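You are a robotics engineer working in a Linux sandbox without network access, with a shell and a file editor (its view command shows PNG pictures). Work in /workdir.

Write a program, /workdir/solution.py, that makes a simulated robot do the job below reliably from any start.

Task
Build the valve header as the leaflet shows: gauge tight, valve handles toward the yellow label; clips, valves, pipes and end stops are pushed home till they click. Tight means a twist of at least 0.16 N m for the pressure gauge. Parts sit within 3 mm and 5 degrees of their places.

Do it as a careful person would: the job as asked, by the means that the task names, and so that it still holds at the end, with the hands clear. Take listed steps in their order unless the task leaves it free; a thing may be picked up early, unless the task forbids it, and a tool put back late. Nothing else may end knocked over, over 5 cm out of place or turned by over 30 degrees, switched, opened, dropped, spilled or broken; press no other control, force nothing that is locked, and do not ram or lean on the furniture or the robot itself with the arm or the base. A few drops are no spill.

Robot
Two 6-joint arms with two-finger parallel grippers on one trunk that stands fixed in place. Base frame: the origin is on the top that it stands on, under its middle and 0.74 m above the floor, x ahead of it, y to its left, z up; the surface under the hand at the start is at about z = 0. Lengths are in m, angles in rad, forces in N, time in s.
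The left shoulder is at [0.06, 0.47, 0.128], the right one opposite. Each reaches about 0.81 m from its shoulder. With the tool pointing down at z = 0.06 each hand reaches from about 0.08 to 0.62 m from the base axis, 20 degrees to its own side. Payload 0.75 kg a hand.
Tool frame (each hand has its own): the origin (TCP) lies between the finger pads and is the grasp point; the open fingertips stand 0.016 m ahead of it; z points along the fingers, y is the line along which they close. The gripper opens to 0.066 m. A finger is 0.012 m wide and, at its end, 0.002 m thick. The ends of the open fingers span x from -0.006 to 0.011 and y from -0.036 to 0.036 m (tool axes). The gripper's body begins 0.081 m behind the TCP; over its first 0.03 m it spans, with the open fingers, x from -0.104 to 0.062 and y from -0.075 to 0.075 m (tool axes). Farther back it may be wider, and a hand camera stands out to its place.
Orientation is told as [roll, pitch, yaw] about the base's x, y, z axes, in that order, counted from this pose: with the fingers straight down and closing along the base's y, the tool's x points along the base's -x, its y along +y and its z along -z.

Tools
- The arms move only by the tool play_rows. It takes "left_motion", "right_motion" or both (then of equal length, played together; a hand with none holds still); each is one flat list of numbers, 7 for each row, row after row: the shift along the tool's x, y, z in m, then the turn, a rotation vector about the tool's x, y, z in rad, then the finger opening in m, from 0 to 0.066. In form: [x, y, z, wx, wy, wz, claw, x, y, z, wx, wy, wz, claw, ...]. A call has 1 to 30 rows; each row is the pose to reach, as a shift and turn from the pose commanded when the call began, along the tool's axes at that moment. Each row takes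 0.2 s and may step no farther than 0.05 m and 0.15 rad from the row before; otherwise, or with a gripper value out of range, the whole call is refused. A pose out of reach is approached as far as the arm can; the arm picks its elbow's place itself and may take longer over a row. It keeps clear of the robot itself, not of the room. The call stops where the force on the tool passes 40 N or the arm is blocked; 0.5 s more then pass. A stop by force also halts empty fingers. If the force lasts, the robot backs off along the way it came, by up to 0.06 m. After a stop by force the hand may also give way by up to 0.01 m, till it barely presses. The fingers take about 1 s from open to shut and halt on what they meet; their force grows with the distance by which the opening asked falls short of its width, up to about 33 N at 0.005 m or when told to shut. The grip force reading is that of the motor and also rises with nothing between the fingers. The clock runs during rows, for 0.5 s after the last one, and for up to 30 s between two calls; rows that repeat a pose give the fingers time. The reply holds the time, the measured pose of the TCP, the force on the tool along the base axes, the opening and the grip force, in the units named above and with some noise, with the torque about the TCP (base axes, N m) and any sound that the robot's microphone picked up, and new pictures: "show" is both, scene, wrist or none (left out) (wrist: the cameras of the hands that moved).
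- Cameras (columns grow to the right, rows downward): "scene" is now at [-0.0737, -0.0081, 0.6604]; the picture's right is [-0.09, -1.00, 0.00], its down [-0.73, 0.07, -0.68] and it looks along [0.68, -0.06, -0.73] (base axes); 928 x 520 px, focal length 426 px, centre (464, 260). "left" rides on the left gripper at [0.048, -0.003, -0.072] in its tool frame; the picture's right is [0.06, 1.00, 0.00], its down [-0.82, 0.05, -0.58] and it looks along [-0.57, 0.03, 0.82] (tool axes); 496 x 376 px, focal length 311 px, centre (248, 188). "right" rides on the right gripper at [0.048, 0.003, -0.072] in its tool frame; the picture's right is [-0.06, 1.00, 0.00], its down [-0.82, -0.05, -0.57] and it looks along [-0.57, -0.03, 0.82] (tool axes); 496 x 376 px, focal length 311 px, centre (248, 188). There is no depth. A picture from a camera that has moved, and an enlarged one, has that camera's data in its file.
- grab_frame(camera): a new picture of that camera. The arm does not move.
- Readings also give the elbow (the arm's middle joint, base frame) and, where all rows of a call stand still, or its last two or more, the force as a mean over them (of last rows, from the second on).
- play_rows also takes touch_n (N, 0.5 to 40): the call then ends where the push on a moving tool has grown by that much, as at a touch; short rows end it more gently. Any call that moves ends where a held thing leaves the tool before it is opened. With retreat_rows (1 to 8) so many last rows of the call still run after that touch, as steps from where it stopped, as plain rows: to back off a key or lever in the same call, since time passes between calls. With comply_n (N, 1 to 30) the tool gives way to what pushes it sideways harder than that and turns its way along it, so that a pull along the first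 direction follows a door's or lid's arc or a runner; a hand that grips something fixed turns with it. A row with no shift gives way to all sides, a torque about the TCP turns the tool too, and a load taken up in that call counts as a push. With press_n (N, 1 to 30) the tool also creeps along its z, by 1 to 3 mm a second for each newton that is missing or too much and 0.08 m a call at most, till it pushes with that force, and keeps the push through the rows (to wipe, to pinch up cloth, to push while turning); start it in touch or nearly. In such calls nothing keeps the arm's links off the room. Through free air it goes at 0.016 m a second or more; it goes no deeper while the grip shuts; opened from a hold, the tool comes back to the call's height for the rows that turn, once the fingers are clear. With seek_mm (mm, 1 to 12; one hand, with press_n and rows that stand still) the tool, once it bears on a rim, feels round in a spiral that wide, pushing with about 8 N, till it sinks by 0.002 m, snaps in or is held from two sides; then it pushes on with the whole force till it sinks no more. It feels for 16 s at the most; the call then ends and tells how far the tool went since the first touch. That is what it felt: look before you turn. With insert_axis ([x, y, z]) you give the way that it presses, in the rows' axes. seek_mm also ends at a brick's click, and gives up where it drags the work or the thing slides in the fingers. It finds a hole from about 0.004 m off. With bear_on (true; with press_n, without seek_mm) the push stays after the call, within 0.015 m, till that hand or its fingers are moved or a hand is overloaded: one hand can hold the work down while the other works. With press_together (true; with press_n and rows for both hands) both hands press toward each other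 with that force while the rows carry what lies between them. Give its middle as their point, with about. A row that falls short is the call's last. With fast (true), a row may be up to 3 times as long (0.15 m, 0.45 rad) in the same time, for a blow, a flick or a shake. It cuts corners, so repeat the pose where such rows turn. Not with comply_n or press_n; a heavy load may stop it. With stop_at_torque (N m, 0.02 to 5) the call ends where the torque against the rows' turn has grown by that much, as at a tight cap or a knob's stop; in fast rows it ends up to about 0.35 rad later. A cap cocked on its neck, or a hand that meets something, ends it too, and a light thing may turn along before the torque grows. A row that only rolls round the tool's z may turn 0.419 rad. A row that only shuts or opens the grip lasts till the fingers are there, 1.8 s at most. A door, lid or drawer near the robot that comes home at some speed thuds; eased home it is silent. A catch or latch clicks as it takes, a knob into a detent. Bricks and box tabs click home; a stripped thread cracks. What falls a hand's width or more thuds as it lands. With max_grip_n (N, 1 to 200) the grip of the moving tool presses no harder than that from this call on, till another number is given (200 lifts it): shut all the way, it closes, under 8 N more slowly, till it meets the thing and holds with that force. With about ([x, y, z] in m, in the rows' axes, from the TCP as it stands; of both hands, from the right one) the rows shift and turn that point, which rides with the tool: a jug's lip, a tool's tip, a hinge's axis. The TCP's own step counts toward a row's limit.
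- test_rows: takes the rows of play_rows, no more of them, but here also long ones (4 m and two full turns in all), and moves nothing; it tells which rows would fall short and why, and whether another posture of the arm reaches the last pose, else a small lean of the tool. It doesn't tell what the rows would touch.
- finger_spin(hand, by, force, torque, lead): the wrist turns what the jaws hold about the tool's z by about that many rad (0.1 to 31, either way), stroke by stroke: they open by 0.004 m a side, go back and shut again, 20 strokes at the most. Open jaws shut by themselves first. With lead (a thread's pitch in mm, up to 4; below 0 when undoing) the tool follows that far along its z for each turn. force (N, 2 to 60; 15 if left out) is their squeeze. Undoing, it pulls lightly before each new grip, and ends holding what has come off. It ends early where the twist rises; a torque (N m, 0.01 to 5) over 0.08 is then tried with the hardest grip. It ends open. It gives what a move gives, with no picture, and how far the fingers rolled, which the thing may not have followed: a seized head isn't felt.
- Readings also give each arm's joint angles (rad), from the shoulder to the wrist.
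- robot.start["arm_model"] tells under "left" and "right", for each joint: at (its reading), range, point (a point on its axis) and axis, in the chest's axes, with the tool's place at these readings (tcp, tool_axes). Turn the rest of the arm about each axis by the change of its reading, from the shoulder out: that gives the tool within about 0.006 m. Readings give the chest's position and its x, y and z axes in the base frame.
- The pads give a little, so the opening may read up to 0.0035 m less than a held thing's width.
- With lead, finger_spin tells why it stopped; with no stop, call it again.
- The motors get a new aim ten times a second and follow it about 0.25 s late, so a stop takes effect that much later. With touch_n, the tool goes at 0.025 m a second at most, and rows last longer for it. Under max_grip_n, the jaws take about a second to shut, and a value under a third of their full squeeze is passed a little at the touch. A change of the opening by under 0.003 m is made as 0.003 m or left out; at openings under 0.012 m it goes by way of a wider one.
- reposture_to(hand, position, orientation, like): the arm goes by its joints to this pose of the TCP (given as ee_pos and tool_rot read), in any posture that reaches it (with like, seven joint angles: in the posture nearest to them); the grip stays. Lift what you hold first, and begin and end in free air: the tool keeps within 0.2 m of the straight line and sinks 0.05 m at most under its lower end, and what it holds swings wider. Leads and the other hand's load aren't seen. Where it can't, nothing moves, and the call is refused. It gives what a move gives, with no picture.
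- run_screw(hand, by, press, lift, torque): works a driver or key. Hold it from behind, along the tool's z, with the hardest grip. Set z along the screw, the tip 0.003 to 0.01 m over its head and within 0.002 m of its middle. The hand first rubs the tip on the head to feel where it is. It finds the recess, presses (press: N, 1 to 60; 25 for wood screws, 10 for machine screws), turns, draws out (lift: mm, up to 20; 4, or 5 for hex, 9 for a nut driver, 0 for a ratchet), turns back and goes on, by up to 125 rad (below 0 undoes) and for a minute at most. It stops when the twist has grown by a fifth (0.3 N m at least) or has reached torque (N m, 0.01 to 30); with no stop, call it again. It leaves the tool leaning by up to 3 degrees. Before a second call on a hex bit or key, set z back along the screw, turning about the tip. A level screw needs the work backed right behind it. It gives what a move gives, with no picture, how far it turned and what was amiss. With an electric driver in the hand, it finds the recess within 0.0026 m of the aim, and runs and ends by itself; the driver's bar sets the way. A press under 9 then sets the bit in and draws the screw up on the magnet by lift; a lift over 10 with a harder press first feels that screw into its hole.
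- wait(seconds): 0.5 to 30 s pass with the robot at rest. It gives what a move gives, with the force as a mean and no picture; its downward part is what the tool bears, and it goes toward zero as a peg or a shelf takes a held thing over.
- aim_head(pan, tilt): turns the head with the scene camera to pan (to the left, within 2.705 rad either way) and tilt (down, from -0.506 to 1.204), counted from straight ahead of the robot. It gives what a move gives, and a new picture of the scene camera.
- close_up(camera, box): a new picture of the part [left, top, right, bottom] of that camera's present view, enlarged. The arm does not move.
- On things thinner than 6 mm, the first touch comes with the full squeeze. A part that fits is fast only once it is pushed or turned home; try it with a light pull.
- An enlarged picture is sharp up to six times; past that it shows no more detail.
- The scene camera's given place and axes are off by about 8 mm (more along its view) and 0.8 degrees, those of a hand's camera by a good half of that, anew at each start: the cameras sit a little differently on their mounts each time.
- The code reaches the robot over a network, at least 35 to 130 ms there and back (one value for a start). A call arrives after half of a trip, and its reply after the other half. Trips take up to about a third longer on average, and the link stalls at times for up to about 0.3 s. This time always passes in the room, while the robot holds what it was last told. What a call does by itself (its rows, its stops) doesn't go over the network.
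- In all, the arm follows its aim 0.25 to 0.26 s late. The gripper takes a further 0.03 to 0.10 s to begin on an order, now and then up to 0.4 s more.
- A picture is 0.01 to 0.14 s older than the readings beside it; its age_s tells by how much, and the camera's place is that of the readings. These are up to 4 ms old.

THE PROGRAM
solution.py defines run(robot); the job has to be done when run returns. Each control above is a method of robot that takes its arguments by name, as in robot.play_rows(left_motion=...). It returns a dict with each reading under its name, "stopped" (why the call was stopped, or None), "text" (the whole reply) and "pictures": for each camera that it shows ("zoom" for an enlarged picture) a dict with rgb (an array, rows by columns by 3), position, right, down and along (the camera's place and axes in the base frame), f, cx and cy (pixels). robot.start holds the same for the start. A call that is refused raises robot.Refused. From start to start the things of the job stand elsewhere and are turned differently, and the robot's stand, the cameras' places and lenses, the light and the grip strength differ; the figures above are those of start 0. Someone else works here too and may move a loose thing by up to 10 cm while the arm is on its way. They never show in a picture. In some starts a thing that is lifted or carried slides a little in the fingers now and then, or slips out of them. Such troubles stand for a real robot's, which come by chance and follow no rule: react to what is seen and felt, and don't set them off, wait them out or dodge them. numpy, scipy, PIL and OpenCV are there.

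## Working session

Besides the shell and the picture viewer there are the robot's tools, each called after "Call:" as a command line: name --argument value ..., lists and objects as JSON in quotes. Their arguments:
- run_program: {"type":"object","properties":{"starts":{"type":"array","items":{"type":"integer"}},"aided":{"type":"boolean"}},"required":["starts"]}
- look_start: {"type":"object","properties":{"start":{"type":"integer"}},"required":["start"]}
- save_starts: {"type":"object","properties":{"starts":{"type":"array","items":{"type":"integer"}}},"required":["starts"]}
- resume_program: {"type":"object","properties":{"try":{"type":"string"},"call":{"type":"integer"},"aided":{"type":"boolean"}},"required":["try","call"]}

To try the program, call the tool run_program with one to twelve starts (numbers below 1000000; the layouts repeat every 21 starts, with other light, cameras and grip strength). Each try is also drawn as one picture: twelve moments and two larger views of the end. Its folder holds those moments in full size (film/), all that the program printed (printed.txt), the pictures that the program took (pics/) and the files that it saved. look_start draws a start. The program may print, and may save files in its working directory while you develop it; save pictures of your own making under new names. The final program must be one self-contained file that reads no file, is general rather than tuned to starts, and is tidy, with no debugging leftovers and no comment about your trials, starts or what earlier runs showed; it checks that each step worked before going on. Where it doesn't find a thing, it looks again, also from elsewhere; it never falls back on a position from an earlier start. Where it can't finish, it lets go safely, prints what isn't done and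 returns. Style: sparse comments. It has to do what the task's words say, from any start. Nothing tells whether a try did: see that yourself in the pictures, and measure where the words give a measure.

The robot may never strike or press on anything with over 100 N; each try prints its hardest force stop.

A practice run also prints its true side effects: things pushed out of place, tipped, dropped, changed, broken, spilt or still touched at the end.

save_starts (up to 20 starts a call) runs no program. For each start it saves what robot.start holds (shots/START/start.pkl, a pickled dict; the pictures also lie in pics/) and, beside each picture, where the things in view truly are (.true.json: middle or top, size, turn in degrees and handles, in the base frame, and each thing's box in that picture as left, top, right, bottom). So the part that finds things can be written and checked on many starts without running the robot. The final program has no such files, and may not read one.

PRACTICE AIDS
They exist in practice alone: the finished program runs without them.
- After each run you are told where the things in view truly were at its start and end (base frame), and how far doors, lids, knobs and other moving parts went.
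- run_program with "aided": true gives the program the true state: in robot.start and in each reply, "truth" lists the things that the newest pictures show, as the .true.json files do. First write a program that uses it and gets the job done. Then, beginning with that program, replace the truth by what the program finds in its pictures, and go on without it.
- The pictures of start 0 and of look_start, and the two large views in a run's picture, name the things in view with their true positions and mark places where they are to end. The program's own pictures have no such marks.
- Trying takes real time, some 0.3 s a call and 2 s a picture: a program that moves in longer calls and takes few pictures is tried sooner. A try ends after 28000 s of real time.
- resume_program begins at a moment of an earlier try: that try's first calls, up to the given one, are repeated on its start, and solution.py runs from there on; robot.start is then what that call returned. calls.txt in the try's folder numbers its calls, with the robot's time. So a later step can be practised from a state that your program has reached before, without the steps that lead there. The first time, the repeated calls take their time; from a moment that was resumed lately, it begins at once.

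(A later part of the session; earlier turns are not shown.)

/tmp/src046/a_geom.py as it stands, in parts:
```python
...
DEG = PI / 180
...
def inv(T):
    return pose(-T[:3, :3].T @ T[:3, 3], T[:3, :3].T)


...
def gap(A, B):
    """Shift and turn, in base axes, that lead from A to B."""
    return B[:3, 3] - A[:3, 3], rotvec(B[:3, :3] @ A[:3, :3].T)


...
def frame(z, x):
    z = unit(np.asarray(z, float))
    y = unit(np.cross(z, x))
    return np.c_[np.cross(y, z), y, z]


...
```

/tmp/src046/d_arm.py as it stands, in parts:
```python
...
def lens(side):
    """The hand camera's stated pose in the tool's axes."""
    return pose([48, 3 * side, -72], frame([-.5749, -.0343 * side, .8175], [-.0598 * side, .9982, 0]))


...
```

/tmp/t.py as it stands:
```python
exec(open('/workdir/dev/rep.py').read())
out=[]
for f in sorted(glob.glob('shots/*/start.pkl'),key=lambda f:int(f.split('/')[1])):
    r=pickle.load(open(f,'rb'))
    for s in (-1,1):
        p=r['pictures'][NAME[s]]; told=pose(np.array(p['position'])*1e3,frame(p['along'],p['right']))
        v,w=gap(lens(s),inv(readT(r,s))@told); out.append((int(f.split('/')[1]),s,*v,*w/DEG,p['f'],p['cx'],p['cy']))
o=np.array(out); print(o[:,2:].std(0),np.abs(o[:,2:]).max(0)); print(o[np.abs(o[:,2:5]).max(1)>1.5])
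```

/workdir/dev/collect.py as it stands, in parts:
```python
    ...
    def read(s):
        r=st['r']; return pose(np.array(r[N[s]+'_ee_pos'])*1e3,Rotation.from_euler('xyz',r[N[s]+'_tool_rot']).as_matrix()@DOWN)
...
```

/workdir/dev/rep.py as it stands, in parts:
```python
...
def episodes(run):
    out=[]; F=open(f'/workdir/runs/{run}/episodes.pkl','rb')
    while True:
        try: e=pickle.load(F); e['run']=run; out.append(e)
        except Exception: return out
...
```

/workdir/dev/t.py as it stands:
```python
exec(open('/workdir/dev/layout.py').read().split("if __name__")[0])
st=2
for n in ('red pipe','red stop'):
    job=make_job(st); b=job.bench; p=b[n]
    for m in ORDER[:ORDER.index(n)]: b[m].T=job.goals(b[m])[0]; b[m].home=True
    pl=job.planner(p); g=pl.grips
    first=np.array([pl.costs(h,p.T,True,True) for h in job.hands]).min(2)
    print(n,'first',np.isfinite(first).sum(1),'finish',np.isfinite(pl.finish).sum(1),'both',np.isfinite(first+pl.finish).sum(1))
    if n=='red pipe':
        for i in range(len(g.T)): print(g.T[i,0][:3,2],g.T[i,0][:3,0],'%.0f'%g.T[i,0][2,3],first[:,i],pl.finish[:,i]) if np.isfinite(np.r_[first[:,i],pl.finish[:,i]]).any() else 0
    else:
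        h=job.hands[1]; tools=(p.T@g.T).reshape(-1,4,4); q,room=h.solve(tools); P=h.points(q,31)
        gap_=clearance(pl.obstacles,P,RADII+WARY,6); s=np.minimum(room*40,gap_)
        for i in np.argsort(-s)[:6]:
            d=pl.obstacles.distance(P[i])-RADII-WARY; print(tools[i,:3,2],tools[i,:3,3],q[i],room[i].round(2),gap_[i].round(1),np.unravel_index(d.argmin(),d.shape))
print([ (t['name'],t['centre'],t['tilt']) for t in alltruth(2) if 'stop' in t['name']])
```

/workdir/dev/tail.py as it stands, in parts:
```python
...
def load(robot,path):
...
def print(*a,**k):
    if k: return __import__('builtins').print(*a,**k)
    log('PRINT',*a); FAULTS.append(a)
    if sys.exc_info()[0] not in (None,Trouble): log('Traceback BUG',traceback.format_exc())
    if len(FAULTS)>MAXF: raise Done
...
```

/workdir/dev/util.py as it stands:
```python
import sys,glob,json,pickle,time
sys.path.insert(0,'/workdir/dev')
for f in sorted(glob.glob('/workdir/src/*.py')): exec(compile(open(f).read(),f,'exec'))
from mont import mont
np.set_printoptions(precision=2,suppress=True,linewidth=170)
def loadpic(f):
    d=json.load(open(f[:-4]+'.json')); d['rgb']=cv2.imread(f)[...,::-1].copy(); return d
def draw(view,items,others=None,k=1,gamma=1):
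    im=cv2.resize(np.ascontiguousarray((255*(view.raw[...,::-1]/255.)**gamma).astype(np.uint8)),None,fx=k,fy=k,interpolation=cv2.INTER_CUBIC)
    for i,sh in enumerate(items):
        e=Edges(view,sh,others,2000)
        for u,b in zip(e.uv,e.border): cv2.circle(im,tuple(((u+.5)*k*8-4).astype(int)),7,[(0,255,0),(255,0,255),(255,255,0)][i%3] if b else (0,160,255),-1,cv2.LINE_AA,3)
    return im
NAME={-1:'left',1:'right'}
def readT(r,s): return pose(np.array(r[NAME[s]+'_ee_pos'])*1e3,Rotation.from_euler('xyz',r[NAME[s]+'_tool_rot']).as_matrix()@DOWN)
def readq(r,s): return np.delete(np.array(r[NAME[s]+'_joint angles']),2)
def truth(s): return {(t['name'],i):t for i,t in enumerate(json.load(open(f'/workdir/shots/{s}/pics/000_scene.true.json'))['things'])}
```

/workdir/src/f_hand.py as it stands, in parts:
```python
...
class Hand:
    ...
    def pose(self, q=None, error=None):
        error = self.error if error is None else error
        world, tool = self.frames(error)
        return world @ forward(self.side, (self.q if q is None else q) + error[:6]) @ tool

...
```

```bash
cd /workdir; python3 /tmp/t.py; cat dev/rep.py; cat dev/tail.py; ls runs/057_start105 | head -30
```

```text
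[0.62 0.53 0.47 0.07 0.07 0.06 0.   0.   0.  ] [  3.81   1.33   4.55   0.15   0.27   0.18 311.2  248.   188.  ]
[[  20.      1.     -1.54   -0.88    1.09   -0.08    0.1     0.    311.2   248.    188.  ]
 [  32.     -1.      1.23    0.27    2.13    0.02    0.09    0.02  311.2   248.    188.  ]
 [ 105.     -1.     -3.63    0.31    4.55    0.09    0.02   -0.1   311.2   248.    188.  ]
 [1005.      1.      3.81   -0.29    2.86   -0.1     0.09    0.08  311.2   248.    188.  ]
 [1020.     -1.      0.75   -0.29    1.55    0.01    0.03   -0.11  311.2   248.    188.  ]
 [1040.      1.     -1.66    0.07    0.23    0.      0.1     0.11  311.2   248.    188.  ]
 [1045.      1.     -1.66    0.39    0.12   -0.01    0.1    -0.    311.2   248.    188.  ]
 [1078.     -1.     -2.78   -0.28    3.7    -0.05    0.02   -0.01  311.2   248.    188.  ]]
exec(open('/workdir/dev/util.py').read())
import types, os
def episodes(run):
    out=[]; F=open(f'/workdir/runs/{run}/episodes.pkl','rb')
    while True:
        try: e=pickle.load(F); e['run']=run; out.append(e)
        except Exception: return out
def pic(run,d): return dict(d,rgb=cv2.imread(f'/workdir/runs/{run}/'+d['file'])[...,::-1].copy())
class Out(Exception): pass
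class Player:
    Refused=KeyError
    def __init__(s,e): s.e=e; s.i=0; s.start=pickle.load(open('/workdir/shots/0/start.pkl','rb'))
    def nxt(s,key):
        if s.i>=len(s.e['pics']): raise Out
        s.i+=1; return {'pictures':{key:pic(s.e['run'],s.e['pics'][s.i-1])}}
    def grab_frame(s,camera): return s.nxt(camera)
    def close_up(s,**k): return s.nxt('zoom')
    def aim_head(s,**k): return s.nxt('scene')
def cam(d):
    if d is None: return None
    v=object.__new__(View); vars(v).update(d); return v
def restore(e):
    L,a,k=pickle.loads(e['head']); job=Job(Player(e)); b=job.bench
    b.board,b.mount=L['board'],L['mount']; b.clutter=[Shape(arrays=c) for c in L['clutter']]
    for p,d in zip(b.parts,L['parts']): vars(p).update(d)
    for h,d in zip(job.hands,L['hands']): vars(h).update(d); h.held=h.held and b[h.held]; h.wide=cam(h.wide)
    vars(job.eyes).update(L['eyes']); job.eyes.wide=cam(job.eyes.wide)
    def dec(x):
        if x[0]=='View': v=View(pic(e['run'],x[1][0]),x[1][1]); v.T=x[2]; return v
        if x[0]=='Part': return b[x[1]]
        if x[0]=='Hand': return job.hands[x[1]=='right']
        if x[0]=='Shape': return Shape(arrays=x[1])
        if x[0]=='Pic': return pic(e['run'],x[1])
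        if x[0]=='List': return [dec(y) for y in x[1]]
        return x[1]
    return job,[dec(x) for x in a],{n:dec(x) for n,x in k.items()}
def replay(e):
    job,a,k=restore(e); return job,a,getattr(job.eyes,e['name'])(*a,**k)
def ep(run,n,name=None): return [e for e in episodes(run) if e['n']==n and name in (None,e['name'])][0]
def things(e):
    t=e['truth'] or []; return t['things'] if isinstance(t,dict) else t
def D(A,B): v,w=gap(A,B); return f'{v.round(1)}{(w/DEG).round(1)}'
class Mosaic(Player):
    """serves scene close-ups from all the scene pictures of an episode"""
    def __init__(s,e,wide=None):
        Player.__init__(s,e); s.P=sorted((pic(e['run'],d) for d in e['pics']),key=lambda p:p['f']); s.w=wide or dict(f=s.P[0]['f'],centre=np.array([s.P[0]['cx'],s.P[0]['cy']])-.5)
    def aim_head(s,**k): return {'pictures':{'scene':s.P[0]}}
    def close_up(s,camera,box):
        k=928/(box[2]-box[0]); f=s.w['f']*k; c=(s.w['centre']+.5-box[:2])*k; out=np.zeros((520,928,3),np.uint8)
        for p in s.P:
            a=f/p['f']
            if a<.7: continue
            M=np.c_[np.eye(2)*a,c-.5-a*(np.array([p['cx'],p['cy']])-.5)]
            cv2.warpAffine(p['rgb'],M,(928,520),out,cv2.INTER_CUBIC,cv2.BORDER_TRANSPARENT)
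        return {'pictures':{'zoom':dict(s.P[0],rgb=out,f=f,cx=c[0],cy=c[1])}}
def tr_of(th,part,T=None):
    c=[t for t in th if part.kind in t['name'] and (part.colour or '') in t['name'] and 'mount' not in t['name'] and 'board' not in t['name']]
    T=part.T if T is None else T
    return min(c,key=lambda t:norm(np.array(t['centre'])*1e3-part.centre(T))) if c and T is not None else None
def alltruth(st):
    out={}
    for k in (st%21,st%21+21):
        if k<40:
            for c in ('scene','left','right'):
                for t in json.load(open(f'/workdir/shots/{k}/pics/000_{c}.true.json'))['things']:
                    out[t['name'],round(t['centre'][0],2) if 'clip' in t['name'] else 0,round(t['centre'][1],1) if 'clip' in t['name'] else 0]=t
    return list(out.values())


# ======== DEV
import sys, pickle, time, os, traceback, json
np.set_printoptions(precision=1,suppress=True,linewidth=200)
LOGF=open('log.txt','w'); T00=time.time()
def log(*a): print(f'[{PX.n}]',*a,file=LOGF,flush=True)
class Proxy:
    n=0; truth=None; clock=0
    def bind(s,r,n0): s.r=r; s.start=r.start; s.Refused=r.Refused; s.n=n0; s.n0=n0; s.wait_t=0
    def __getattr__(s,k):
        if k.startswith('__') or k=='r': raise AttributeError(k)
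        def call(**kw):
            t=time.time(); rep=getattr(s.r,k)(**kw); s.n+=1; s.wait_t+=time.time()-t
            s.clock=rep.get('clock',s.clock)
            if rep.get('truth'): s.truth=rep['truth']
            for cam,pic in (rep.get('pictures') or {}).items():
                name=f'p{s.n:04d}_{cam}.png'; cv2.imwrite(name,np.ascontiguousarray(pic['rgb'][...,::-1]),[cv2.IMWRITE_PNG_COMPRESSION,1]); pic['file']=name; PICS.append({a:b for a,b in pic.items() if a!='rgb'})
            odd=[l for l in rep['text'].splitlines() if l.strip() and not l.startswith(('left_','right_','clock','chest','head pan','left joints','right joints','truth','stopped','stops so far')) and 'pics/' not in l and k not in ('close_up','grab_frame')]
            if odd or rep['stopped']: log('   !',k,(rep['stopped'] or '')[:110],odd)
            return rep
        return call
    def __reduce__(s): return (getpx,())
def getpx(): return PX
PX=Proxy(); PICS=[]
def draw(view,items,others=None):
    im=np.ascontiguousarray((view.rgb[...,::-1]*255).astype(np.uint8))
    for i,sh in enumerate(items):
        e=Edges(view,sh,others,2000)
        for u,b in zip(e.uv,e.border): cv2.circle(im,tuple((u*8).astype(int)),6,[(0,255,0),(255,0,255)][i%2] if b else (0,160,255),-1,cv2.LINE_AA,3)
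    return im
def tru(part):
    th=PX.truth or []
    th=th['things'] if isinstance(th,dict) else th
    c=[t for t in th if part.kind in t['name'] and (part.colour or '') in t['name'] and 'mount' not in t['name'] and 'board' not in t['name']]
    c=sorted(c,key=lambda t:-t['centre'][2] if not(part.home) else norm(np.array(t['centre'])*1e3-part.centre()))[:1]
    return ' '.join(f"true{np.array(t['centre'])*1e3} {t['yaw']} {t['tilt']}" for t in c)
def wrap(cls,name,after=None,before=None):
    f=getattr(cls,name)
    def g(*a,**k):
        b=before(*a,**k) if before else None
        r=f(*a,**k)
        if after: after(r,b,*a,**k)
        return r
    setattr(cls,name,g)
def D(A,B): v,w=gap(A,B); return f'{v}{w/DEG}'
LAST=[]
wrap(Fit,'__init__',lambda r,b,s,*a,**k:(LAST.append(s),LAST.__delitem__(slice(0,-16))))
def snap(tag,fit):
    for i,v in enumerate(fit.views): cv2.imwrite(f'o{PX.n:04d}_{tag}{i}.jpg',draw(v,[fit.shape.at(fit.T)],fit.others))
wrap(Eyes,'locate',lambda r,b,s,h,*a,**k:(log('  locate',h.name,'%.2f n%d'%(LAST[-1].score,LAST[-1].count),D(b,h.pose())),snap('loc',LAST[-1])),lambda s,h,*a,**k:h.pose())
wrap(Eyes,'calibrate',lambda r,b,s,h,*a:log('lens',h.name,D(lens(h.side),h.lens),h.error[:6]/DEG,h.error[6:9]))
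def _spot(r,b,s,view,part,hidden,T=None,*a):
    if T is not None:
        log('  spot',part.name,r is not None and D(T,r))
        if r is not None: cv2.imwrite(f'o{PX.n:04d}_spot.jpg',draw(view,[part.shape.at(r)],hidden))
wrap(Eyes,'spot',_spot)
wrap(Eyes,'check_grip',lambda r,b,s,h,*a:(log('  grip %.2f w%.1f'%(r,h.width),D(inv(b),inv(h.grip)),tru(h.held)),snap('grip',LAST[-1])),lambda s,h,*a:h.grip)
wrap(Eyes,'held_pose',lambda r,b,s,h,spot,*a:(log('  held %.2f'%r[1],'off',r[0][:3,3]-spot,'tilt',r[0][:2,2]/DEG,'yaw %.1f'%(np.arctan2(r[0][1,0],r[0][0,0])/DEG),'dgrip',D(inv(b),inv(h.grip)),tru(h.held)),snap('heldA',LAST[-2-11*(h.held.kind=='valve')]),snap('heldB',LAST[-1])),lambda s,h,*a:h.grip)
wrap(Job,'choose',lambda r,b,s,p:log('plan',r.part.name,r.hand.name,'w',r.width,'firm',r.firm,'cost %.1f'%r.cost,'z',(r.part.T@r.grip)[:3,2]*10,'at',r.part.centre(),r.way is not None and r.way[-1],'%.0fs'%(time.time()-b)),lambda s,p:time.time())
wrap(Eyes,'facing',lambda r,b,s,h,v:(log('NOTE facing',v.name,'%.1f'%(gap(s.bench['header'].T,v.T)[1][2]/DEG),'%.2f %.2f'%(LAST[-12].score,max(f.score for f in LAST[-11:])),tru(v)),snap('face',max(LAST[-11:],key=lambda f:f.score))))
wrap(Planner,'put',lambda r,b,s,h,f:log(' put',r[2],r[0][:3,3],'z',(r[0]@r[1]@h.grip)[:3,2]*10,'%.0fs'%(time.time()-b)),lambda *a:time.time())
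wrap(Hand,'slide',lambda r,b,s,T,*a,**k:log('    slide',D(T,s.pose()),'F',s.force,'load %.1f'%s.load))
wrap(Hand,'jaws',lambda r,b,s,o,**k:log('    jaws',o,'-> %.1f'%s.width,s.reply[s.name+'_finger_force']))
SERVO=open('servo.pkl','wb')
wrap(Hand,'follow',lambda r,b,s,path,*a,**k:(pickle.dump(dict(side=s.side,q0=b[0],c0=b[1],path=np.array(path),cmd=inverse(s.side,s.aim)[0],q=s.q,load=s.load,trim=b[2],force=s.force,held=s.held and s.held.name),SERVO),SERVO.flush()),lambda s,*a,**k:(s.q,inverse(s.side,s.aim)[0],s.trim.copy()))
wrap(Hand,'bear',lambda r,b,s,f:log('    bear',f,D(b,s.pose()),'F',s.force,s.heard),lambda s,f:s.pose())
wrap(Hand,'tap',lambda r,b,s,T,*a:log('    tap',(T-TOOL_[0])[:2,3],'->',((s.pose()-TOOL_[0])@inv(s.grip))[:3,3],'F',s.force))
TOOL_=[0]
wrap(Hand,'wriggle',lambda r,b,s,T,*a:log('    wrig ->',((s.pose()-TOOL_[0])@inv(s.grip))[:3,3],'F',s.force))
wrap(Job,'sway',lambda r,b,s,c,p:log('NOTE sway',c,r,'%.2f'%LAST[-3+list(COLOURS).index(c)].score,tru(s.bench[c+(' pipe' if s.bench[c+' pipe'].home else ' valve')])))
wrap(Job,'feel',lambda r,b,s,h,tool,m:log('NOTE feel',h.held.name,bool(r),len(NT)),lambda s,h,tool,m:(TOOL_.__setitem__(0,tool),NT.clear()))
NT=[]; wrap(Hand,'tap',lambda *a:NT.append(1))
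wrap(Hand,'twist',lambda r,b,s,*a:log('    twist %.2f q5 %.2f -> %.2f z %.1f'%(r,b,s.q[5],s.pose()[2,3])),lambda s,*a:s.q[5])
wrap(Eyes,'ends',lambda r,b,s,v,p,*a:p.kind=='valve' and log('  ends',p.name,'%.2f %.2f lead %.2f'%(LAST[-2].score,LAST[-1].score,p.lead),r[:3,2]*10))
wrap(Eyes,'seated',lambda r,b,s,p:(log('NOTE seated',p.name,r,'%.2f %.2f'%(LAST[-2].score,LAST[-1].score),D(b,LAST[-1].T),p.T is not None and tru(p)),snap('seat',LAST[-1])),lambda s,p:p.T)
wrap(Eyes,'inspect',lambda r,b,s,p,poses,h=None:log('  inspect',p.name,len(poses),h and h.name,p.T is not None and (p.centre(),p.T[:3,2]*10)))
def _bench(r,b,s):
    log('mount',s.bench.mount[:3,3],'clutter',[c.c[0] for c in s.bench.clutter])
    for p in s.bench.parts: log(' ',p.name,p.T is not None and (p.centre(),p.T[:3,2]*10))
    cv2.imwrite('o0000_bench.jpg',draw(s.wide,[s.bench.shape()]))
wrap(Eyes,'find_bench',_bench)
def save(job,tag,extra=None):
    for v in [job.eyes.wide]+[h.wide for h in job.hands]: v.fields={}; v.stuff=v.rgb=v.smooth=v.raw=v.lines=None
    for h in job.hands: h.reply={}
    pickle.dump((PX.n,todict(job),extra),open(f'state{PX.n}.pkl','wb')); log('SAVED',tag,PX.n,tru(job.bench[tag]) if tag in ORDER else '','t=%.0f real=%.0f robot=%.0f'%(PX.clock,time.time()-T00,PX.wait_t))
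CL={c.__name__:c for c in (Job,Eyes,Hand,Bench,Part,Shape,View,Grips)}
def todict(o,memo=None):
    memo={} if memo is None else memo
    if id(o) in memo: return memo[id(o)]
    if o is PX: return '<robot>'
    if type(o).__name__ in CL:
        d=memo[id(o)]={'__cls':type(o).__name__}
        d.update({k:todict(v,memo) for k,v in vars(o).items() if k not in ('grips','marks')}); return d
    if isinstance(o,list): l=memo[id(o)]=[]; l+=[todict(v,memo) for v in o]; return l
    return o
def fromdict(o,memo):
    if id(o) in memo: return memo[id(o)]
    if isinstance(o,str) and o=='<robot>': return PX
    if isinstance(o,dict) and '__cls' in o:
        x=memo[id(o)]=object.__new__(CL[o['__cls']]); x.marks=None
        vars(x).update({k:fromdict(v,memo) for k,v in o.items() if k!='__cls'}); return x
    if isinstance(o,list): l=memo[id(o)]=[]; l+=[fromdict(v,memo) for v in o]; return l
    return o
def load(robot,path):
    robot=getattr(robot,'r',robot)
    n,d,extra=pickle.load(open(path,'rb')); PX.bind(robot,n); job=fromdict(d,{})
    for p,new in zip(job.bench.parts,make_parts()):
        vars(p).update({k:v for k,v in vars(new).items() if k not in vars(p) or k in('shape','skin','rests','twins','middle','radius')})
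    job.hands[0].other,job.hands[1].other=job.hands[::-1]
    for o,new in zip([job]+job.hands,[{'failed':[]}]+[dict(astray=False,strength=558.,span=h.width,firm=True) for h in job.hands]): vars(o).update({k:v for k,v in new.items() if k not in vars(o)})
    JOB.append(job)
    return job,extra
EPI=open('episodes.pkl','wb'); JOB=[]; DEPTH_=[0]
wrap(View,'__init__',lambda r,b,s,pic,gain=1.:setattr(s,'src',({a:b for a,b in pic.items() if a!='rgb'},gain)))
def light(job):
    b=job.bench; cam=lambda v:v and dict(T=v.T,f=v.f,centre=v.centre,size=v.size)
    return dict(board=b.board,mount=b.mount,clutter=[c.arrays for c in b.clutter],parts=[{k:v for k,v in vars(p).items() if k in('T','home','lead','hints','missed','last','set_in','used','failed')} for p in b.parts],
      hands=[dict({k:v for k,v in vars(h).items() if k not in('robot','other','reply','wide','held')},held=h.held and h.held.name,wide=cam(getattr(h,'wide',None))) for h in job.hands],
      eyes=dict({k:v for k,v in vars(job.eyes).items() if k not in ('robot','bench','hands','wide')},wide=cam(getattr(job.eyes,'wide',None))))
def enc(a):
    if isinstance(a,View): return ('View',a.src,a.T)
    if isinstance(a,Part): return ('Part',a.name)
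    if isinstance(a,Hand): return ('Hand',a.name)
    if isinstance(a,Shape): return ('Shape',a.arrays)
    if isinstance(a,dict): return ('Pic',{k:v for k,v in a.items() if k!='rgb'})
    if isinstance(a,(list,tuple)): return ('List',[enc(x) for x in a])
    return ('',a)
def record(name):
    f=getattr(Eyes,name)
    def g(s,*a,**k):
        if DEPTH_[0]: return f(s,*a,**k)
        head=pickle.dumps((light(JOB[0]),[enc(x) for x in a],{n:enc(x) for n,x in k.items()})); i=len(PICS); DEPTH_[0]=1
        try: return f(s,*a,**k)
        finally: DEPTH_[0]=0; pickle.dump(dict(name=name,n=PX.n,head=head,pics=PICS[i:],truth=PX.truth),EPI); EPI.flush()
    setattr(Eyes,name,g)
for name in ('find_bench','calibrate','locate','spot','ends','check_grip','held_pose','inspect','survey','seated','leans','facing'): record(name)
wrap(Job,'__init__',lambda r,b,s,*a:JOB.append(s))
class Done(BaseException): pass
def print(*a,**k):
    if k: return __import__('builtins').print(*a,**k)
    log('PRINT',*a); FAULTS.append(a)
    if sys.exc_info()[0] not in (None,Trouble): log('Traceback BUG',traceback.format_exc())
    if len(FAULTS)>MAXF: raise Done
FAULTS=[]; MAXF=12
def run(robot):
    PX.bind(robot,0)
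    try: main(PX)
    except Done: log('DONE')
    except Exception: s=traceback.format_exc(); log(s); print(s[-200:],flush=True)
    log('END t=%.0f real=%.0f robot=%.0f'%(PX.clock,time.time()-T00,PX.wait_t))
def finish(job):
    for name in ORDER:
        part=job.bench[name]
        if not part.home:
            job.persist(job.install,name,20); save(job,name)
    for name in ORDER[-3:]: job.persist(job.upright,name,4)
calls.txt
episodes.pkl
film
film.png
log.txt
o0000_bench.jpg
o0023_loc0.jpg
o0030_loc0.jpg
o0034_loc0.jpg
o0035_spot.jpg
o0037_loc0.jpg
o0038_spot.jpg
o0053_loc0.jpg
o0054_spot.jpg
o0056_loc0.jpg
o0057_spot.jpg
o0061_grip0.jpg
o0063_grip0.jpg
o0064_loc0.jpg
o0067_heldA0.jpg
o0067_heldB0.jpg
o0070_heldA0.jpg
o0070_heldB0.jpg
o0073_heldA0.jpg
o0073_heldB0.jpg
o0078_grip0.jpg
o0079_loc0.jpg
o0082_heldA0.jpg
o0082_heldB0.jpg
o0085_heldA0.jpg
```

```bash
cd /workdir; cat > /tmp/t.py <<'E'
exec(open('/workdir/dev/rep.py').read())
np.set_printoptions(precision=2,suppress=True,linewidth=200)
for run in ('057_start105','057_start106','057_start1041','057_start104'):
    out={'left':[],'right':[]}
    for e in episodes(run):
        if e['name']!='locate' or not e['pics']: continue
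        L,a,k=pickle.loads(e['head']); nm=a[0][1]; h=L['hands'][nm=='right']; p=e['pics'][0]
        told=pose(np.array(p['position'])*1e3,frame(p['along'],p['right']))
        v,w=gap(lens(h['side']),inv(h['read'])@told); out[nm].append(np.r_[v,w/DEG])
    for nm,o in out.items():
        o=np.array(o); print(run,nm,len(o),np.median(o,0),o.std(0))
E
python3 /tmp/t.py; head -12 runs/057_start105/log.txt; python3 - <<'E'
import pickle
r=pickle.load(open('/workdir/shots/105/start.pkl','rb'))
print({k:v for k,v in r['pictures']['left'].items() if k!='rgb'}); print(r['left_ee_pos'],r['left_tool_rot']); print(r.keys())
E
```

```text
057_start105 left 46 [-3.42  0.39  4.64 -0.01  0.07 -0.08] [0.29 0.32 0.29 0.06 0.09 0.03]
057_start105 right 3 [-0.04 -0.19  0.38  0.02  0.05 -0.09] [0.22 0.14 0.04 0.07 0.04 0.03]
057_start106 left 31 [-0.92 -0.07  0.63  0.01  0.09 -0.05] [0.4  0.32 0.24 0.06 0.11 0.04]
057_start106 right 42 [-0.53 -0.3   0.33  0.01  0.05 -0.02] [0.48 0.55 0.26 0.06 0.07 0.04]
057_start1041 left 23 [-0.5  -0.22  0.83 -0.03  0.05  0.01] [0.24 0.22 0.24 0.06 0.05 0.07]
057_start1041 right 36 [-0.44 -0.42  0.47 -0.01  0.05  0.03] [0.53 0.57 0.35 0.05 0.09 0.04]
057_start104 left 25 [-0.62  0.63  0.79 -0.01  0.07  0.06] [0.35 0.3  0.3  0.09 0.08 0.03]
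057_start104 right 39 [-0.44 -0.32  0.19 -0.01  0.07  0.08] [0.47 0.57 0.33 0.07 0.07 0.04]
[7]   inspect header 2 None (array([568. ,  50.8,  30.2]), array([ 0.1,  0. , 10. ]))
[7]   inspect blue valve 0 None False
[8]   ends white valve 0.56 0.48 lead 0.08 [ 9.4 -3.5  0.2]
[8]   inspect white valve 2 None (array([624. , -54.6,  25.9]), array([ 9.4, -3.5,  0.2]))
[9]   ends red valve 0.53 0.42 lead 0.11 [ 2.7  9.6 -0. ]
[9]   inspect red valve 1 None (array([ 599. , -232.8,   25.5]), array([ 2.7,  9.6, -0. ]))
[10]   inspect gauge 1 None (array([589.9, 364.2,  52.1]), array([-0.1,  0. , 10. ]))
[11]   inspect first clip 2 None (array([ 553.5, -188.4,   26.3]), array([-0.1,  0.1, 10. ]))
[12]   inspect second clip 1 None (array([602.6, 262.1,  26.1]), array([-0.1,  0. , 10. ]))
[13]   inspect blue stop 3 None (array([ 478.7, -267.6,   24.6]), array([ 0.1, -0. , 10. ]))
[14]   inspect white stop 1 None (array([513.8, 372.9,  24.5]), array([ 0.,  0., 10.]))
[15]   inspect red stop 1 None (array([ 475.2, -332.8,   10.6]), array([ 0.1, -0. , 10. ]))
{'position': array([0.3211, 0.2012, 0.2958]), 'right': array([-0.0572,  0.9983,  0.0153]), 'down': array([0.8254, 0.0387, 0.5632]), 'along': array([ 0.5615,  0.0449, -0.8262]), 'f': 311.2, 'cx': 248.0, 'cy': 188.0, 'age_s': 0.034}
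[0.3644, 0.2048, 0.2277] [0.016, 0.016, -0.004]
dict_keys(['stopped', 'text', 'clock', 'left_ee_pos', 'left_tool_rot', 'left_force', 'left_torque', 'left_width', 'left_finger_force', 'left_joint angles', 'left_elbow', 'right_ee_pos', 'right_tool_rot', 'right_force', 'right_torque', 'right_width', 'right_finger_force', 'right_joint angles', 'right_elbow', 'chest position', 'chest axes', 'head pan, tilt', 'pictures', 'arm_model'])
```

```bash
cd /workdir; grep -n "lens" src/*.py dev/*.py | grep -v "^dev/tail\|^dev/old" | head -40; cat dev/sub.py; cat dev/full.py; cat F
```

```text
src/d_arm.py:69:def lens(side):
src/f_hand.py:30:        self.lens, self.gain = lens(side), 1.
src/f_hand.py:292:            picture = enlarge(self.robot, self.name, self.pose() @ self.lens, self.wide, around, radius, 3)
src/f_hand.py:294:        self.q = inverse(self.side, view.told @ inv(lens(self.side)))[0]
src/f_hand.py:295:        view.T = self.pose() @ self.lens
src/g_plan.py:168:            cost += 4 * ramp(tools[:, 2, :3] @ hand.lens[:3, 2], -.65, -.1)
src/h_eyes.py:184:        view.T = T @ hand.lens
src/h_eyes.py:191:            view.T = hand.pose() @ hand.lens
src/h_eyes.py:200:            view.T = lens(hand.side)
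src/h_eyes.py:206:        hand.lens, hand.wide = inv(T) @ lens(hand.side), views[0]
src/i_job.py:412:        tools = np.array([pose(p + v, frame(-v, RNG.normal(size=3))) for v in aside]) @ inv(hand.lens)
dev/bias.py:16:        v=View(es[0]['r']['pictures'][NAME[s]]); v.T=lens(s)
dev/bias.py:17:        f=Fit([v],finger_shape(66,False),np.eye(4),leeway(4,.3)); L=inv(f.T)@lens(s)
dev/bias.py:22:            v=View(e['r']['pictures'][NAME[s]],gain); Tr=v.told@inv(lens(s)); v.T=Tr@L
dev/hp.py:38:        if os.environ.get('V'): print(e['run'],e['n'],a[0].held.name,a[0].name,r[0].round(1),'tilt %.1f true %d'%r[1:],'cam',(a[0].pose()@a[0].lens)[:3,2].round(1))
def sub(f,a,b,n=1):
    f=f if '/' in f else __import__('glob').glob('/workdir/src/'+f+'_*.py')[0]
    s=open(f).read(); assert a in s,(f,a); open(f,'w').write(s.replace(a,b) if n==0 else s.replace(a,b,n))
def finish(job):
    for name in ORDER:
        part=job.bench[name]
        if not part.home:
            job.persist(job.install,name,20)
            if 'valve' in name: job.persist(job.square,name,6)
            save(job,name)
    for name in ORDER[-3:]: job.persist(job.upright,name,4)
def main(robot):
    job=Job(robot); job.prepare(); save(job,'prep'); finish(job)cat: F: No such file or directory
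```

```bash
cd /workdir; cat src/e_bench.py; sed -n 1,153p src/b_parts.py
```

```text
# ---------------------------------------------------------------- the bench

TABLE = np.array([[200., -550], [690, 550]])
FOUND, SURE = .48, .65


class Bench:
    """Where everything is, as last seen."""

    def __init__(self):
        self.board = self.mount = None
        self.clutter = []
        self.parts = make_parts()

    def __getitem__(self, name):
        return next(p for p in self.parts if p.name == name)

    def base(self):
        return None if self.board is None else BOARD.at(self.board) + MOUNT.at(self.mount)

    def shape(self, *without):
        placed = [p.shape.at(p.T) for p in self.parts if p.T is not None and p not in without]
        return join([self.base()] + self.clutter + placed)

    def ground(self, P):
        if self.board is None:
            return BOARD_TOP + 0 * P[..., 0]
        x, y, _ = apply(inv(self.board), P).T
        on_board = (BOARD_X[0] < x) & (x < BOARD_X[1]) & (np.abs(y) < BOARD_Y)
        return BOARD_TOP * on_board + 16 * ((np.abs(x) < 55) & (np.abs(y) < 170))

    def on_table(self, p, slack=0):
        inside = (p[:2] > TABLE[0] - slack).all() and (p[:2] < TABLE[1] + slack).all()
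        return inside and all(leaflet.distance(p[None]).min() > 25 for leaflet in self.clutter[:1])

    def straddles(self, part, T):
        return np.ptp(self.ground(apply(T, part.skin))) > 0

    def tipped(self, part, T):
        """How a part at T comes to rest, hanging over an edge if need be."""
        for _ in range(3):
            c, P = part.centre(T), apply(T, part.skin)
            lift = np.c_[np.ones(len(P)), np.cross(P - c, Z)[:, :2]]
            z, *w = linprog([1, 0, 0], -lift, P[:, 2] - self.ground(P), bounds=[(None, None), (-.2, .2), (-.2, .2)]).x
            T = shifted(turn([*w, 0], c) @ T, z * Z)
        return T

    def settled(self, part, T, ray):
        """The pose T, slid along the line of sight till the part lies on what is under it."""
        under = self.base().only(self.base().kind == BOX).near(part.centre(T), part.radius + 40)
        step = ray / abs(ray[2])
        P = apply(T, part.skin)
        for s in np.arange(P[:, 2].min() + 1, -30, -.5):
            if under.distance(P + s * step).min(initial=9) > (-3.5 if s > P[:, 2].min() else -1.3):
                break
        return shifted(T, (s - 1) * step)


class Search:
    """Looks for a part in one view, by the colours that the known things leave unexplained."""

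    def __init__(self, view, bench, part, hidden=None, near=None):
        self.view, self.bench, self.part, self.near = view, bench, part, near
        self.known = join([bench.shape(part), hidden])
        self.cell = max(1.4, part.radius / 22)
        far = view.depth(view.on_level(view.size / 2, 20)) if near is None else max(view.depth(near), 60)
        self.scale = max(1., self.cell * view.f / far)
        size = tuple(np.round(view.size / self.scale).astype(int))
        cells = (np.dstack(np.meshgrid(*map(np.arange, size))) + .5) * self.scale
        P = view.on_level(cells, 25)[..., :2]
        table = (view.rays(cells)[..., 2] < 0) & (P > TABLE[0] - 60).all(-1) & (P < TABLE[1] + 60).all(-1) | (near is not None)
        self.maps = {s: cv2.resize(view.stuff[s], size, interpolation=cv2.INTER_AREA) * table for s in part.stuffs}
        self.free = np.ones(size[::-1], np.float32)
        if self.known is not None:
            k = self.known
            top = k.hulls()[..., 2].max(1)
            flat = (k.stuff == WOOD) | ((top < BOARD_TOP + 18) & (k.half.max(1) > 60) & (k.half.max(1) < 200))
            self.free -= view.paint(k.only(~flat), self.scale)
            for s in self.maps:
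                same = (k.stuff == s) | ((s == GREY) & (k.stuff == BLACK))
                self.maps[s] *= self.free * (1 - cv2.dilate(view.paint(k.only(same), self.scale), np.ones((3, 3))))
        self.any = np.max(list(self.maps.values()), 0)

    def seeds(self):
        view, near, blur = self.view, self.near, self.part.radius / self.cell / 2.5
        heat = np.prod([cv2.GaussianBlur(m, (0, 0), blur) for m in self.maps.values()], 0) ** (1 / len(self.maps))
        if len(self.maps) == 1:
            heat = heat - cv2.GaussianBlur(self.any, (0, 0), 2.5 * blur)
        rows, columns = np.nonzero((heat == cv2.dilate(heat, np.ones((int(3 * blur) | 1,) * 2))) & (heat > .02))
        out = []
        for i in np.argsort(-heat[rows, columns]):
            uv = (np.array([columns[i], rows[i]]) + .5) * self.scale - .5
            p = view.on_level(uv, 25)
            if view.rays(uv)[2] < 0 and self.bench.on_table(p, self.part.radius / 4) and (near is None or norm((p - near)[:2]) < self.part.radius + 15):
                out.append(uv)
        return out[:4]

    def match(self, T, reach):
        """How well the colours agree with the part at T, at the best shift within reach cells."""
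        view, shape = self.view, self.part.shape.at(T)
        uv = (view.project(shape.hulls().reshape(-1, 3)) + .5) / self.scale - .5
        lo = np.maximum(np.floor(uv.min(0)) - 3, -reach).astype(int)
        hi = np.minimum(np.ceil(uv.max(0)) + 4, np.array(self.free.shape[::-1]) + reach).astype(int)
        if (hi - lo).min() < 4:
            return -1., np.zeros(2)
        grid = np.dstack(np.meshgrid(np.arange(lo[0], hi[0]), np.arange(lo[1], hi[1])))
        first, far = shape.cast(view.eye, view.eye + view.rays((grid.reshape(-1, 2) + .5) * self.scale - .5))
        label = np.where(np.isfinite(far), shape.stuff[first], -1).reshape(grid.shape[:2])
        inside = (label >= 0) & (label < WOOD)
        rim = (cv2.dilate((label >= 0).astype(np.uint8), np.ones((7, 7))) > 0) & (label < 0)

        def total(image, template):
            window = cv2.warpAffine(image, np.c_[np.eye(2), reach - lo], tuple(hi - lo + 2 * reach), flags=cv2.INTER_NEAREST)
            return cv2.matchTemplate(window, template.astype(np.float32), cv2.TM_CCORR)

        score = sum(total(m, label == s) for s, m in self.maps.items()) - .25 * total(self.free, inside)
        shown = inside.sum() if reach else .3 * inside.sum() + .7 * total(self.free, inside)
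        score = score / (shown + 1) - .6 * total(self.any, rim) / (rim.sum() + 1)
        _, best, _, at = cv2.minMaxLoc(score.astype(np.float32))
        return best, (np.array(at) - reach) * self.scale

    def placed(self, rest, uv):
        height = self.part.centre(rest)[2]
        level = self.bench.ground(self.view.on_level(uv, BOARD_TOP + height))
        return shifted(rest, self.view.on_level(uv, level + height) - height * Z)

    def variants(self, T):
        """T, and how else the part may lie and look much the same: by an edge, or one spigot on."""
        part, out = self.part, [T]
        if part.kind == 'header':
            return [T @ pose(y * Y) for y in (0, -55, 55)]
        ray = part.centre(T) - self.view.eye
        T = turn(part.lean(T), part.centre(T)) @ T
        for v in [0 * X] + [by * way for by in (9, -9, 18, -18) for way in (X, Y)]:
            if self.bench.straddles(part, shifted(T, v)):
                levels = [shifted(T, (z - part.foot(T)) * Z) for z in (0, BOARD_TOP)]
                for A in levels + [shifted(self.bench.tipped(part, shifted(T, v)), -v)]:
                    A = shifted(A, (part.centre(A) - part.centre(T))[2] * (ray / ray[2] - Z))
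                    if all(angle(A[2, :3], B[2, :3]) > 5 * DEG or abs(part.foot(A) - part.foot(B)) > 10 for B in out):
                        out.append(A)
        return out

    def polish(self, T, shift=2., spin=7., tilt=1.5):
        """The part's pose near T, and how sure that is."""
        part = self.part
        tilt = max(tilt, 7 * (part.radius < 100 and norm(part.lean(T)) > 5 * DEG))
        S = leeway([shift, shift, .3 if self.view.eye[2] > 500 else 1.2], [tilt, tilt, spin])
        fit = Fit([self.view], part.shape, T, S, self.known, part.middle, tries=200)
        return fit.score + .6 * self.match(fit.T, 0)[0] - .002 * fit.x @ fit.x - self.oddness(fit.T, T), fit.T

    def oddness(self, T, guess):
        """How far a pose leans, above all unexpectedly, lies inside other things or hangs in the air."""
        part, lean = self.part, norm(self.part.lean(T))
        leaning = [.06, .11] @ ramp(np.array([lean, min(lean, angle(T[2, :3], guess[2, :3]))]), 4 * DEG, 10 * DEG)
        if self.known is None or part.kind == 'pipe':
            return leaning
        inside = self.known.near(part.centre(T), part.radius).distance(apply(T, part.skin)).min(0, initial=0)
        return leaning + 1.5 * ramp(inside, -3, -6).mean() + .15 * (9 < part.foot(T) - self.bench.ground(part.centre(T)) < 19)

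    def visible(self, T):
        P = apply(T, self.part.skin)
        return np.mean((self.known.cast(self.view.eye, P)[1] > .985) & self.view.inside(self.view.project(P)))

    def candidates(self):
        """The best pose at each likely place, the surest first."""
        step = 7.5 if self.part.radius > 100 else 15
        places = []
        for uv in self.seeds():
            matches = [(*self.match(self.placed(rest, uv), 16), rest) for rest in self.part.lying(step)]
            places.append(sorted(((s, self.placed(rest, uv + shift)) for s, shift, rest in matches), key=lambda g: -g[0]))
        least, out = max([.08] + [.4 * guesses[0][0] for guesses in places]), []
        for guesses in places:
            chosen = []
            for score, T in guesses:
                alike = [C for C in chosen if norm(C[2, :3] - T[2, :3]) < .1]
                if score > max(least, .55 * guesses[0][0]) and len(alike) < 2 and all(unlike(self.part, T, C) > 1 for C in chosen):
                    chosen.append(T)
            poses = [A for i, T in enumerate(chosen) for A in (self.variants(T) if i < 3 else [T])]
            out.append(surest(self.polish(T, self.cell * 1.5, step / 2) for T in poses))
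        return sorted((f for f in out if f[1] is not None and self.bench.on_table(self.part.centre(f[1]))), key=lambda f: -f[0])

    def find(self):
        """The surest pose; a part that fits badly may lean on something."""
        score, T = surest(self.candidates())
        if .2 < score < .6:
            leaning = surest(self.polish(T, 3, 10, 14) for _ in range(3))
            if leaning[0] > score:
                return leaning
        return score, T

    def explained(self, T):
        """How much of the picture's edges a pose accounts for."""
        return Fit([self.view], self.part.shape, T, leeway(.2, .2), self.known, self.part.middle, False).explained


def surest(found):
    return max(found, key=lambda f: f[0], default=(0., None))


def unlike(part, A, B):
    """How far two poses of a part differ; 1 is 10 mm or 35 degrees."""
    turned = np.arccos(np.clip((np.einsum('ij,nij->n', A[:3, :3], (B @ part.twins)[:, :3, :3]).max() - 1) / 2, -1, 1))
    return max(norm(part.centre(A) - part.centre(B)) / 10, turned / (35 * DEG))


# ---------------------------------------------------------------- the parts

BOARD_TOP, RAISED = 14., 36.
BOARD_X, BOARD_Y = (-105., 225.), 350.
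COLOURS = {'blue': BLUE, 'white': WHITE, 'red': RED}
HOLDER_X = {'blue': -55., 'white': 20., 'red': 95.}
SPIGOT_Y = {'blue': 32., 'white': -23., 'red': -78.}
STUD_Y, SADDLE_Y = 86.3, 125.3


def board_shape():
    s = [box(BOARD_X, BOARD_Y, (-BOARD_TOP, 0), WOOD), rod(5, 0, 8, WOOD, np.array([175., 310, 0]))]
    for a in (-1, 1):
        s += [box((56 * a, 68 * a), 30, (0, 8.5), WOOD), box(30, (171 * a, 183 * a), (0, 8.5), WOOD)]
    for x in HOLDER_X.values():
        s += [rod(7, 0, 11, WOOD, np.array([x, -235, 0])), rod(15, 0, 17, WOOD, np.array([x, 235, 0]))]
    return Shape(s)


def mount_shape():
    s = [box(55, 170, (0, 16), WHITE), box((31, 51), 65, (15, 16.1), BRASS)]
    for y in (-SADDLE_Y, SADDLE_Y):
        span = (y - 12.3, y + 12.3)
        s.append(box(22.6, span, (16, 28), BLACK))
        for a in (-1, 1):
            s += [box((13.5 * a, 19.9 * a), span, (28, 53.5), BLACK), box((15.5 * a, 19.4 * a), span, (52.5, 55.5), BLACK)]
            s += [box((19.9 * a, 22.6 * a), (y + 10.6 * b, y + 12.3 * b), (28, 50.5), BLACK) for b in (-1, 1)]
    return Shape(s)


def header_shape():
    s = [box(12.7, 140, 12.7, BRASS), rod(11.7, -168, -150, BRASS, axis=Y), rod(6.9, 12.7, 24.5, BRASS, STUD_Y * Y)]
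    for a in (-1, 1):
        s += [box(16, (140 * a, 149 * a), 14.8, BRASS), box(14.8, (140 * a, 149 * a), 16, BRASS),
              box(14.8, (145 * a, 150 * a), 14.8, BRASS)]
    for y in SPIGOT_Y.values():
        s += [rod(10.3, 12.7, 16, BRASS, y * Y), rod(7.9, 16, 32, COPPER, y * Y), rod(6.9, 31, 33, COPPER, y * Y)]
    return Shape(s)


def clip_shape():
    return Shape([box(22.35, 9.8, (13, 18.5), GREY)] + [box((20 * a, 22.8 * a), 9.8, (0, 13), GREY) for a in (-1, 1)])


def gauge_shape():
    return Shape([rod(10.7, 0, 15.5, BRASS), rod(5.4, 15.5, 21, BRASS), rod(25, -8.5, 12, BLACK, 45 * Z, X),
                  rod(23, -10.5, -8, BLACK, 45 * Z, X), rod(23, 11, 12.2, PLAIN, 45 * Z, X)])


def valve_shape(c):
    return Shape([rod(12, .7, 16.8, c), rod(11.3, 0, 1, c), rod(11.3, 16.8, 43.8, BRASS), rod(12, 43.8, 61.3, c),
                  rod(11.3, 61, 62, c), rod(4.8, 10, 19, BRASS, 30 * Z, X), box((18.3, 25), 5.1, (12.6, 47.2), c),
                  ring(7.8, 0, c), ring(7.8, 62, c)])


def handle_shape(c):
    """The valve's handle with its rounded edges."""
    edges = [rod(2, 18, 24.2, c, np.array([0, y, z]), X) for y in (-3, 3) for z in (15, 45)]
    return Shape([rod(4.6, 10, 18, BRASS, 30 * Z, X), box((17.1, 25.1), 3.3, (14.5, 45.5), c), box((18, 24.2), 5, (15, 45), c)] + edges)


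def pipe_shape(c):
    return Shape([rod(8, 0, 85, c), ring(5.7, 0, c), ring(5.7, 85, c)])


def stop_shape(c):
    return Shape([rod(12, .5, 3.5, c), rod(12, 3.5, 7.8, PLAIN), rod(12, 7.8, 16, c), rod(12, 16, 19.8, c),
                  rod(10, 19.8, 22, c), ring(8, .5, c)])


def leaflet_shape():
    return Shape([slab([95, 0, 8], [-55, 0, 265], X, -3, (-210, 210), WHITE), box((-97, 90), 210, (0, 4), PLAIN)])


def tray_shape():
    walls = [box(*spans, (0, 26), RED) for a in (-1, 1) for spans in (((56 * a, 60 * a), 60), (60, (56 * a, 60 * a)))]
    return Shape([box(60, 60, (0, 3), RED)] + walls)


BOARD, MOUNT, LEAFLET, TRAY = board_shape(), mount_shape(), leaflet_shape(), tray_shape()
FLIP = turn(PI * Z)
UPEND = {'valve': turn(PI * X, 31 * Z), 'pipe': turn(PI * X, 42.5 * Z)}
LOOKALIKE = {'valve': UPEND['valve'], 'gauge': turn(PI * Z, .4 * X)}


class Part:
    """A loose thing: its shape, the ways it can lie (ups), and the turns that leave it looking the same (twins)."""

    def __init__(self, name, shape, middle, ups, twins=(), colour=None):
        self.name, self.shape, self.middle, self.colour = name, shape, np.array(middle, float), colour
        self.kind = name.split()[-1]
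        self.weight = {'header': 5.3, 'gauge': .7, 'valve': .4}.get(self.kind, .1)
        self.round = self.kind in ('pipe', 'stop')
        self.twins = np.array([np.eye(4)] + list(twins))
        self.stuffs = [s for s in np.unique(shape.stuff) if s < WOOD]
        P = np.concatenate([shape.points(*shape.outline(d * 1e4)[:2]) for d in (X, Y, X + Y, X - Y)])
        tips = (P @ np.r_[np.eye(3), -np.eye(3)].T).argmax(0)
        self.skin = P[np.r_[np.unique(np.round(P / 3.5), axis=0, return_index=True)[1], tips]]
        self.radius = np.linalg.norm(self.skin - self.middle, axis=1).max()
        self.rests = []
        for up in ups:
            R = frame(up, Z if abs(up[2]) < .9 else X).T
            self.rests.append(pose(np.r_[-(R @ self.middle)[:2], -(P @ R[2]).min()], R))
        self.T, self.last, self.hints, self.missed = None, None, [], []
        self.home, self.set_in, self.lead = False, 0, 0.
        self.used, self.failed = [], []

    def forget(self):
        self.last, self.T = self.last if self.T is None else self.T, None

    def doubt(self):
        """Forgets the pose; from now on only a sure sighting counts at this place."""
        self.missed.append(self.centre())
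        self.forget()

    def foot(self, T):
        return apply(T, self.skin)[:, 2].min()

    def lean(self, T):
        """The turn that takes a pose to the nearest way of lying on a level top."""
        turns = np.r_[self.twins, [LOOKALIKE.get(self.kind, np.eye(4))]]
        ups = np.concatenate([(rest @ turns)[:, 2, :3] for rest in self.rests]) @ T[:3, :3].T
        return swing(ups[ups[:, 2].argmax()], Z)

    def centre(self, T=None):
        return apply(self.T if T is None else T, self.middle)

    def lying(self, step, both_ends=False):
        """Its poses on a level top, with the middle over the origin."""
        out = []
        upended = [rest @ UPEND[self.kind] for rest in self.rests if both_ends and self.kind == 'valve']
        for rest in self.rests + upended:
            whole = step if self.round and abs(rest[2, 2]) > .9 else 180 if self.kind == 'clip' and rest[2, 2] else 360
            out += [turn(a * DEG * Z) @ rest for a in np.arange(0, whole, step)]
        return out


def make_parts():
    spins = [turn(a * DEG * Z) for a in range(15, 360, 15)]
    upended = [UPEND['pipe'] @ A for A in [np.eye(4)] + spins]
    parts = [Part('header', header_shape(), (0, -3, 0), (Z, X, -X))]
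    for colour, c in COLOURS.items():
        parts.append(Part(colour + ' pipe', pipe_shape(c), 42.5 * Z, (Z, X), spins + upended, colour))
    for colour, c in COLOURS.items():
        parts.append(Part(colour + ' valve', valve_shape(c), (2, 0, 31), ((-.28, .96, 0), Z), (), colour))
    parts.append(Part('gauge', gauge_shape(), 38 * Z, (Z, X, -X)))
    for which in ('first', 'second'):
        parts.append(Part(which + ' clip', clip_shape(), 12 * Z, (Z, -Z, Y, X), [FLIP]))
    for colour, c in COLOURS.items():
        parts.append(Part(colour + ' stop', stop_shape(c), 11 * Z, (Z, -Z, X), spins, colour))
    return parts
```

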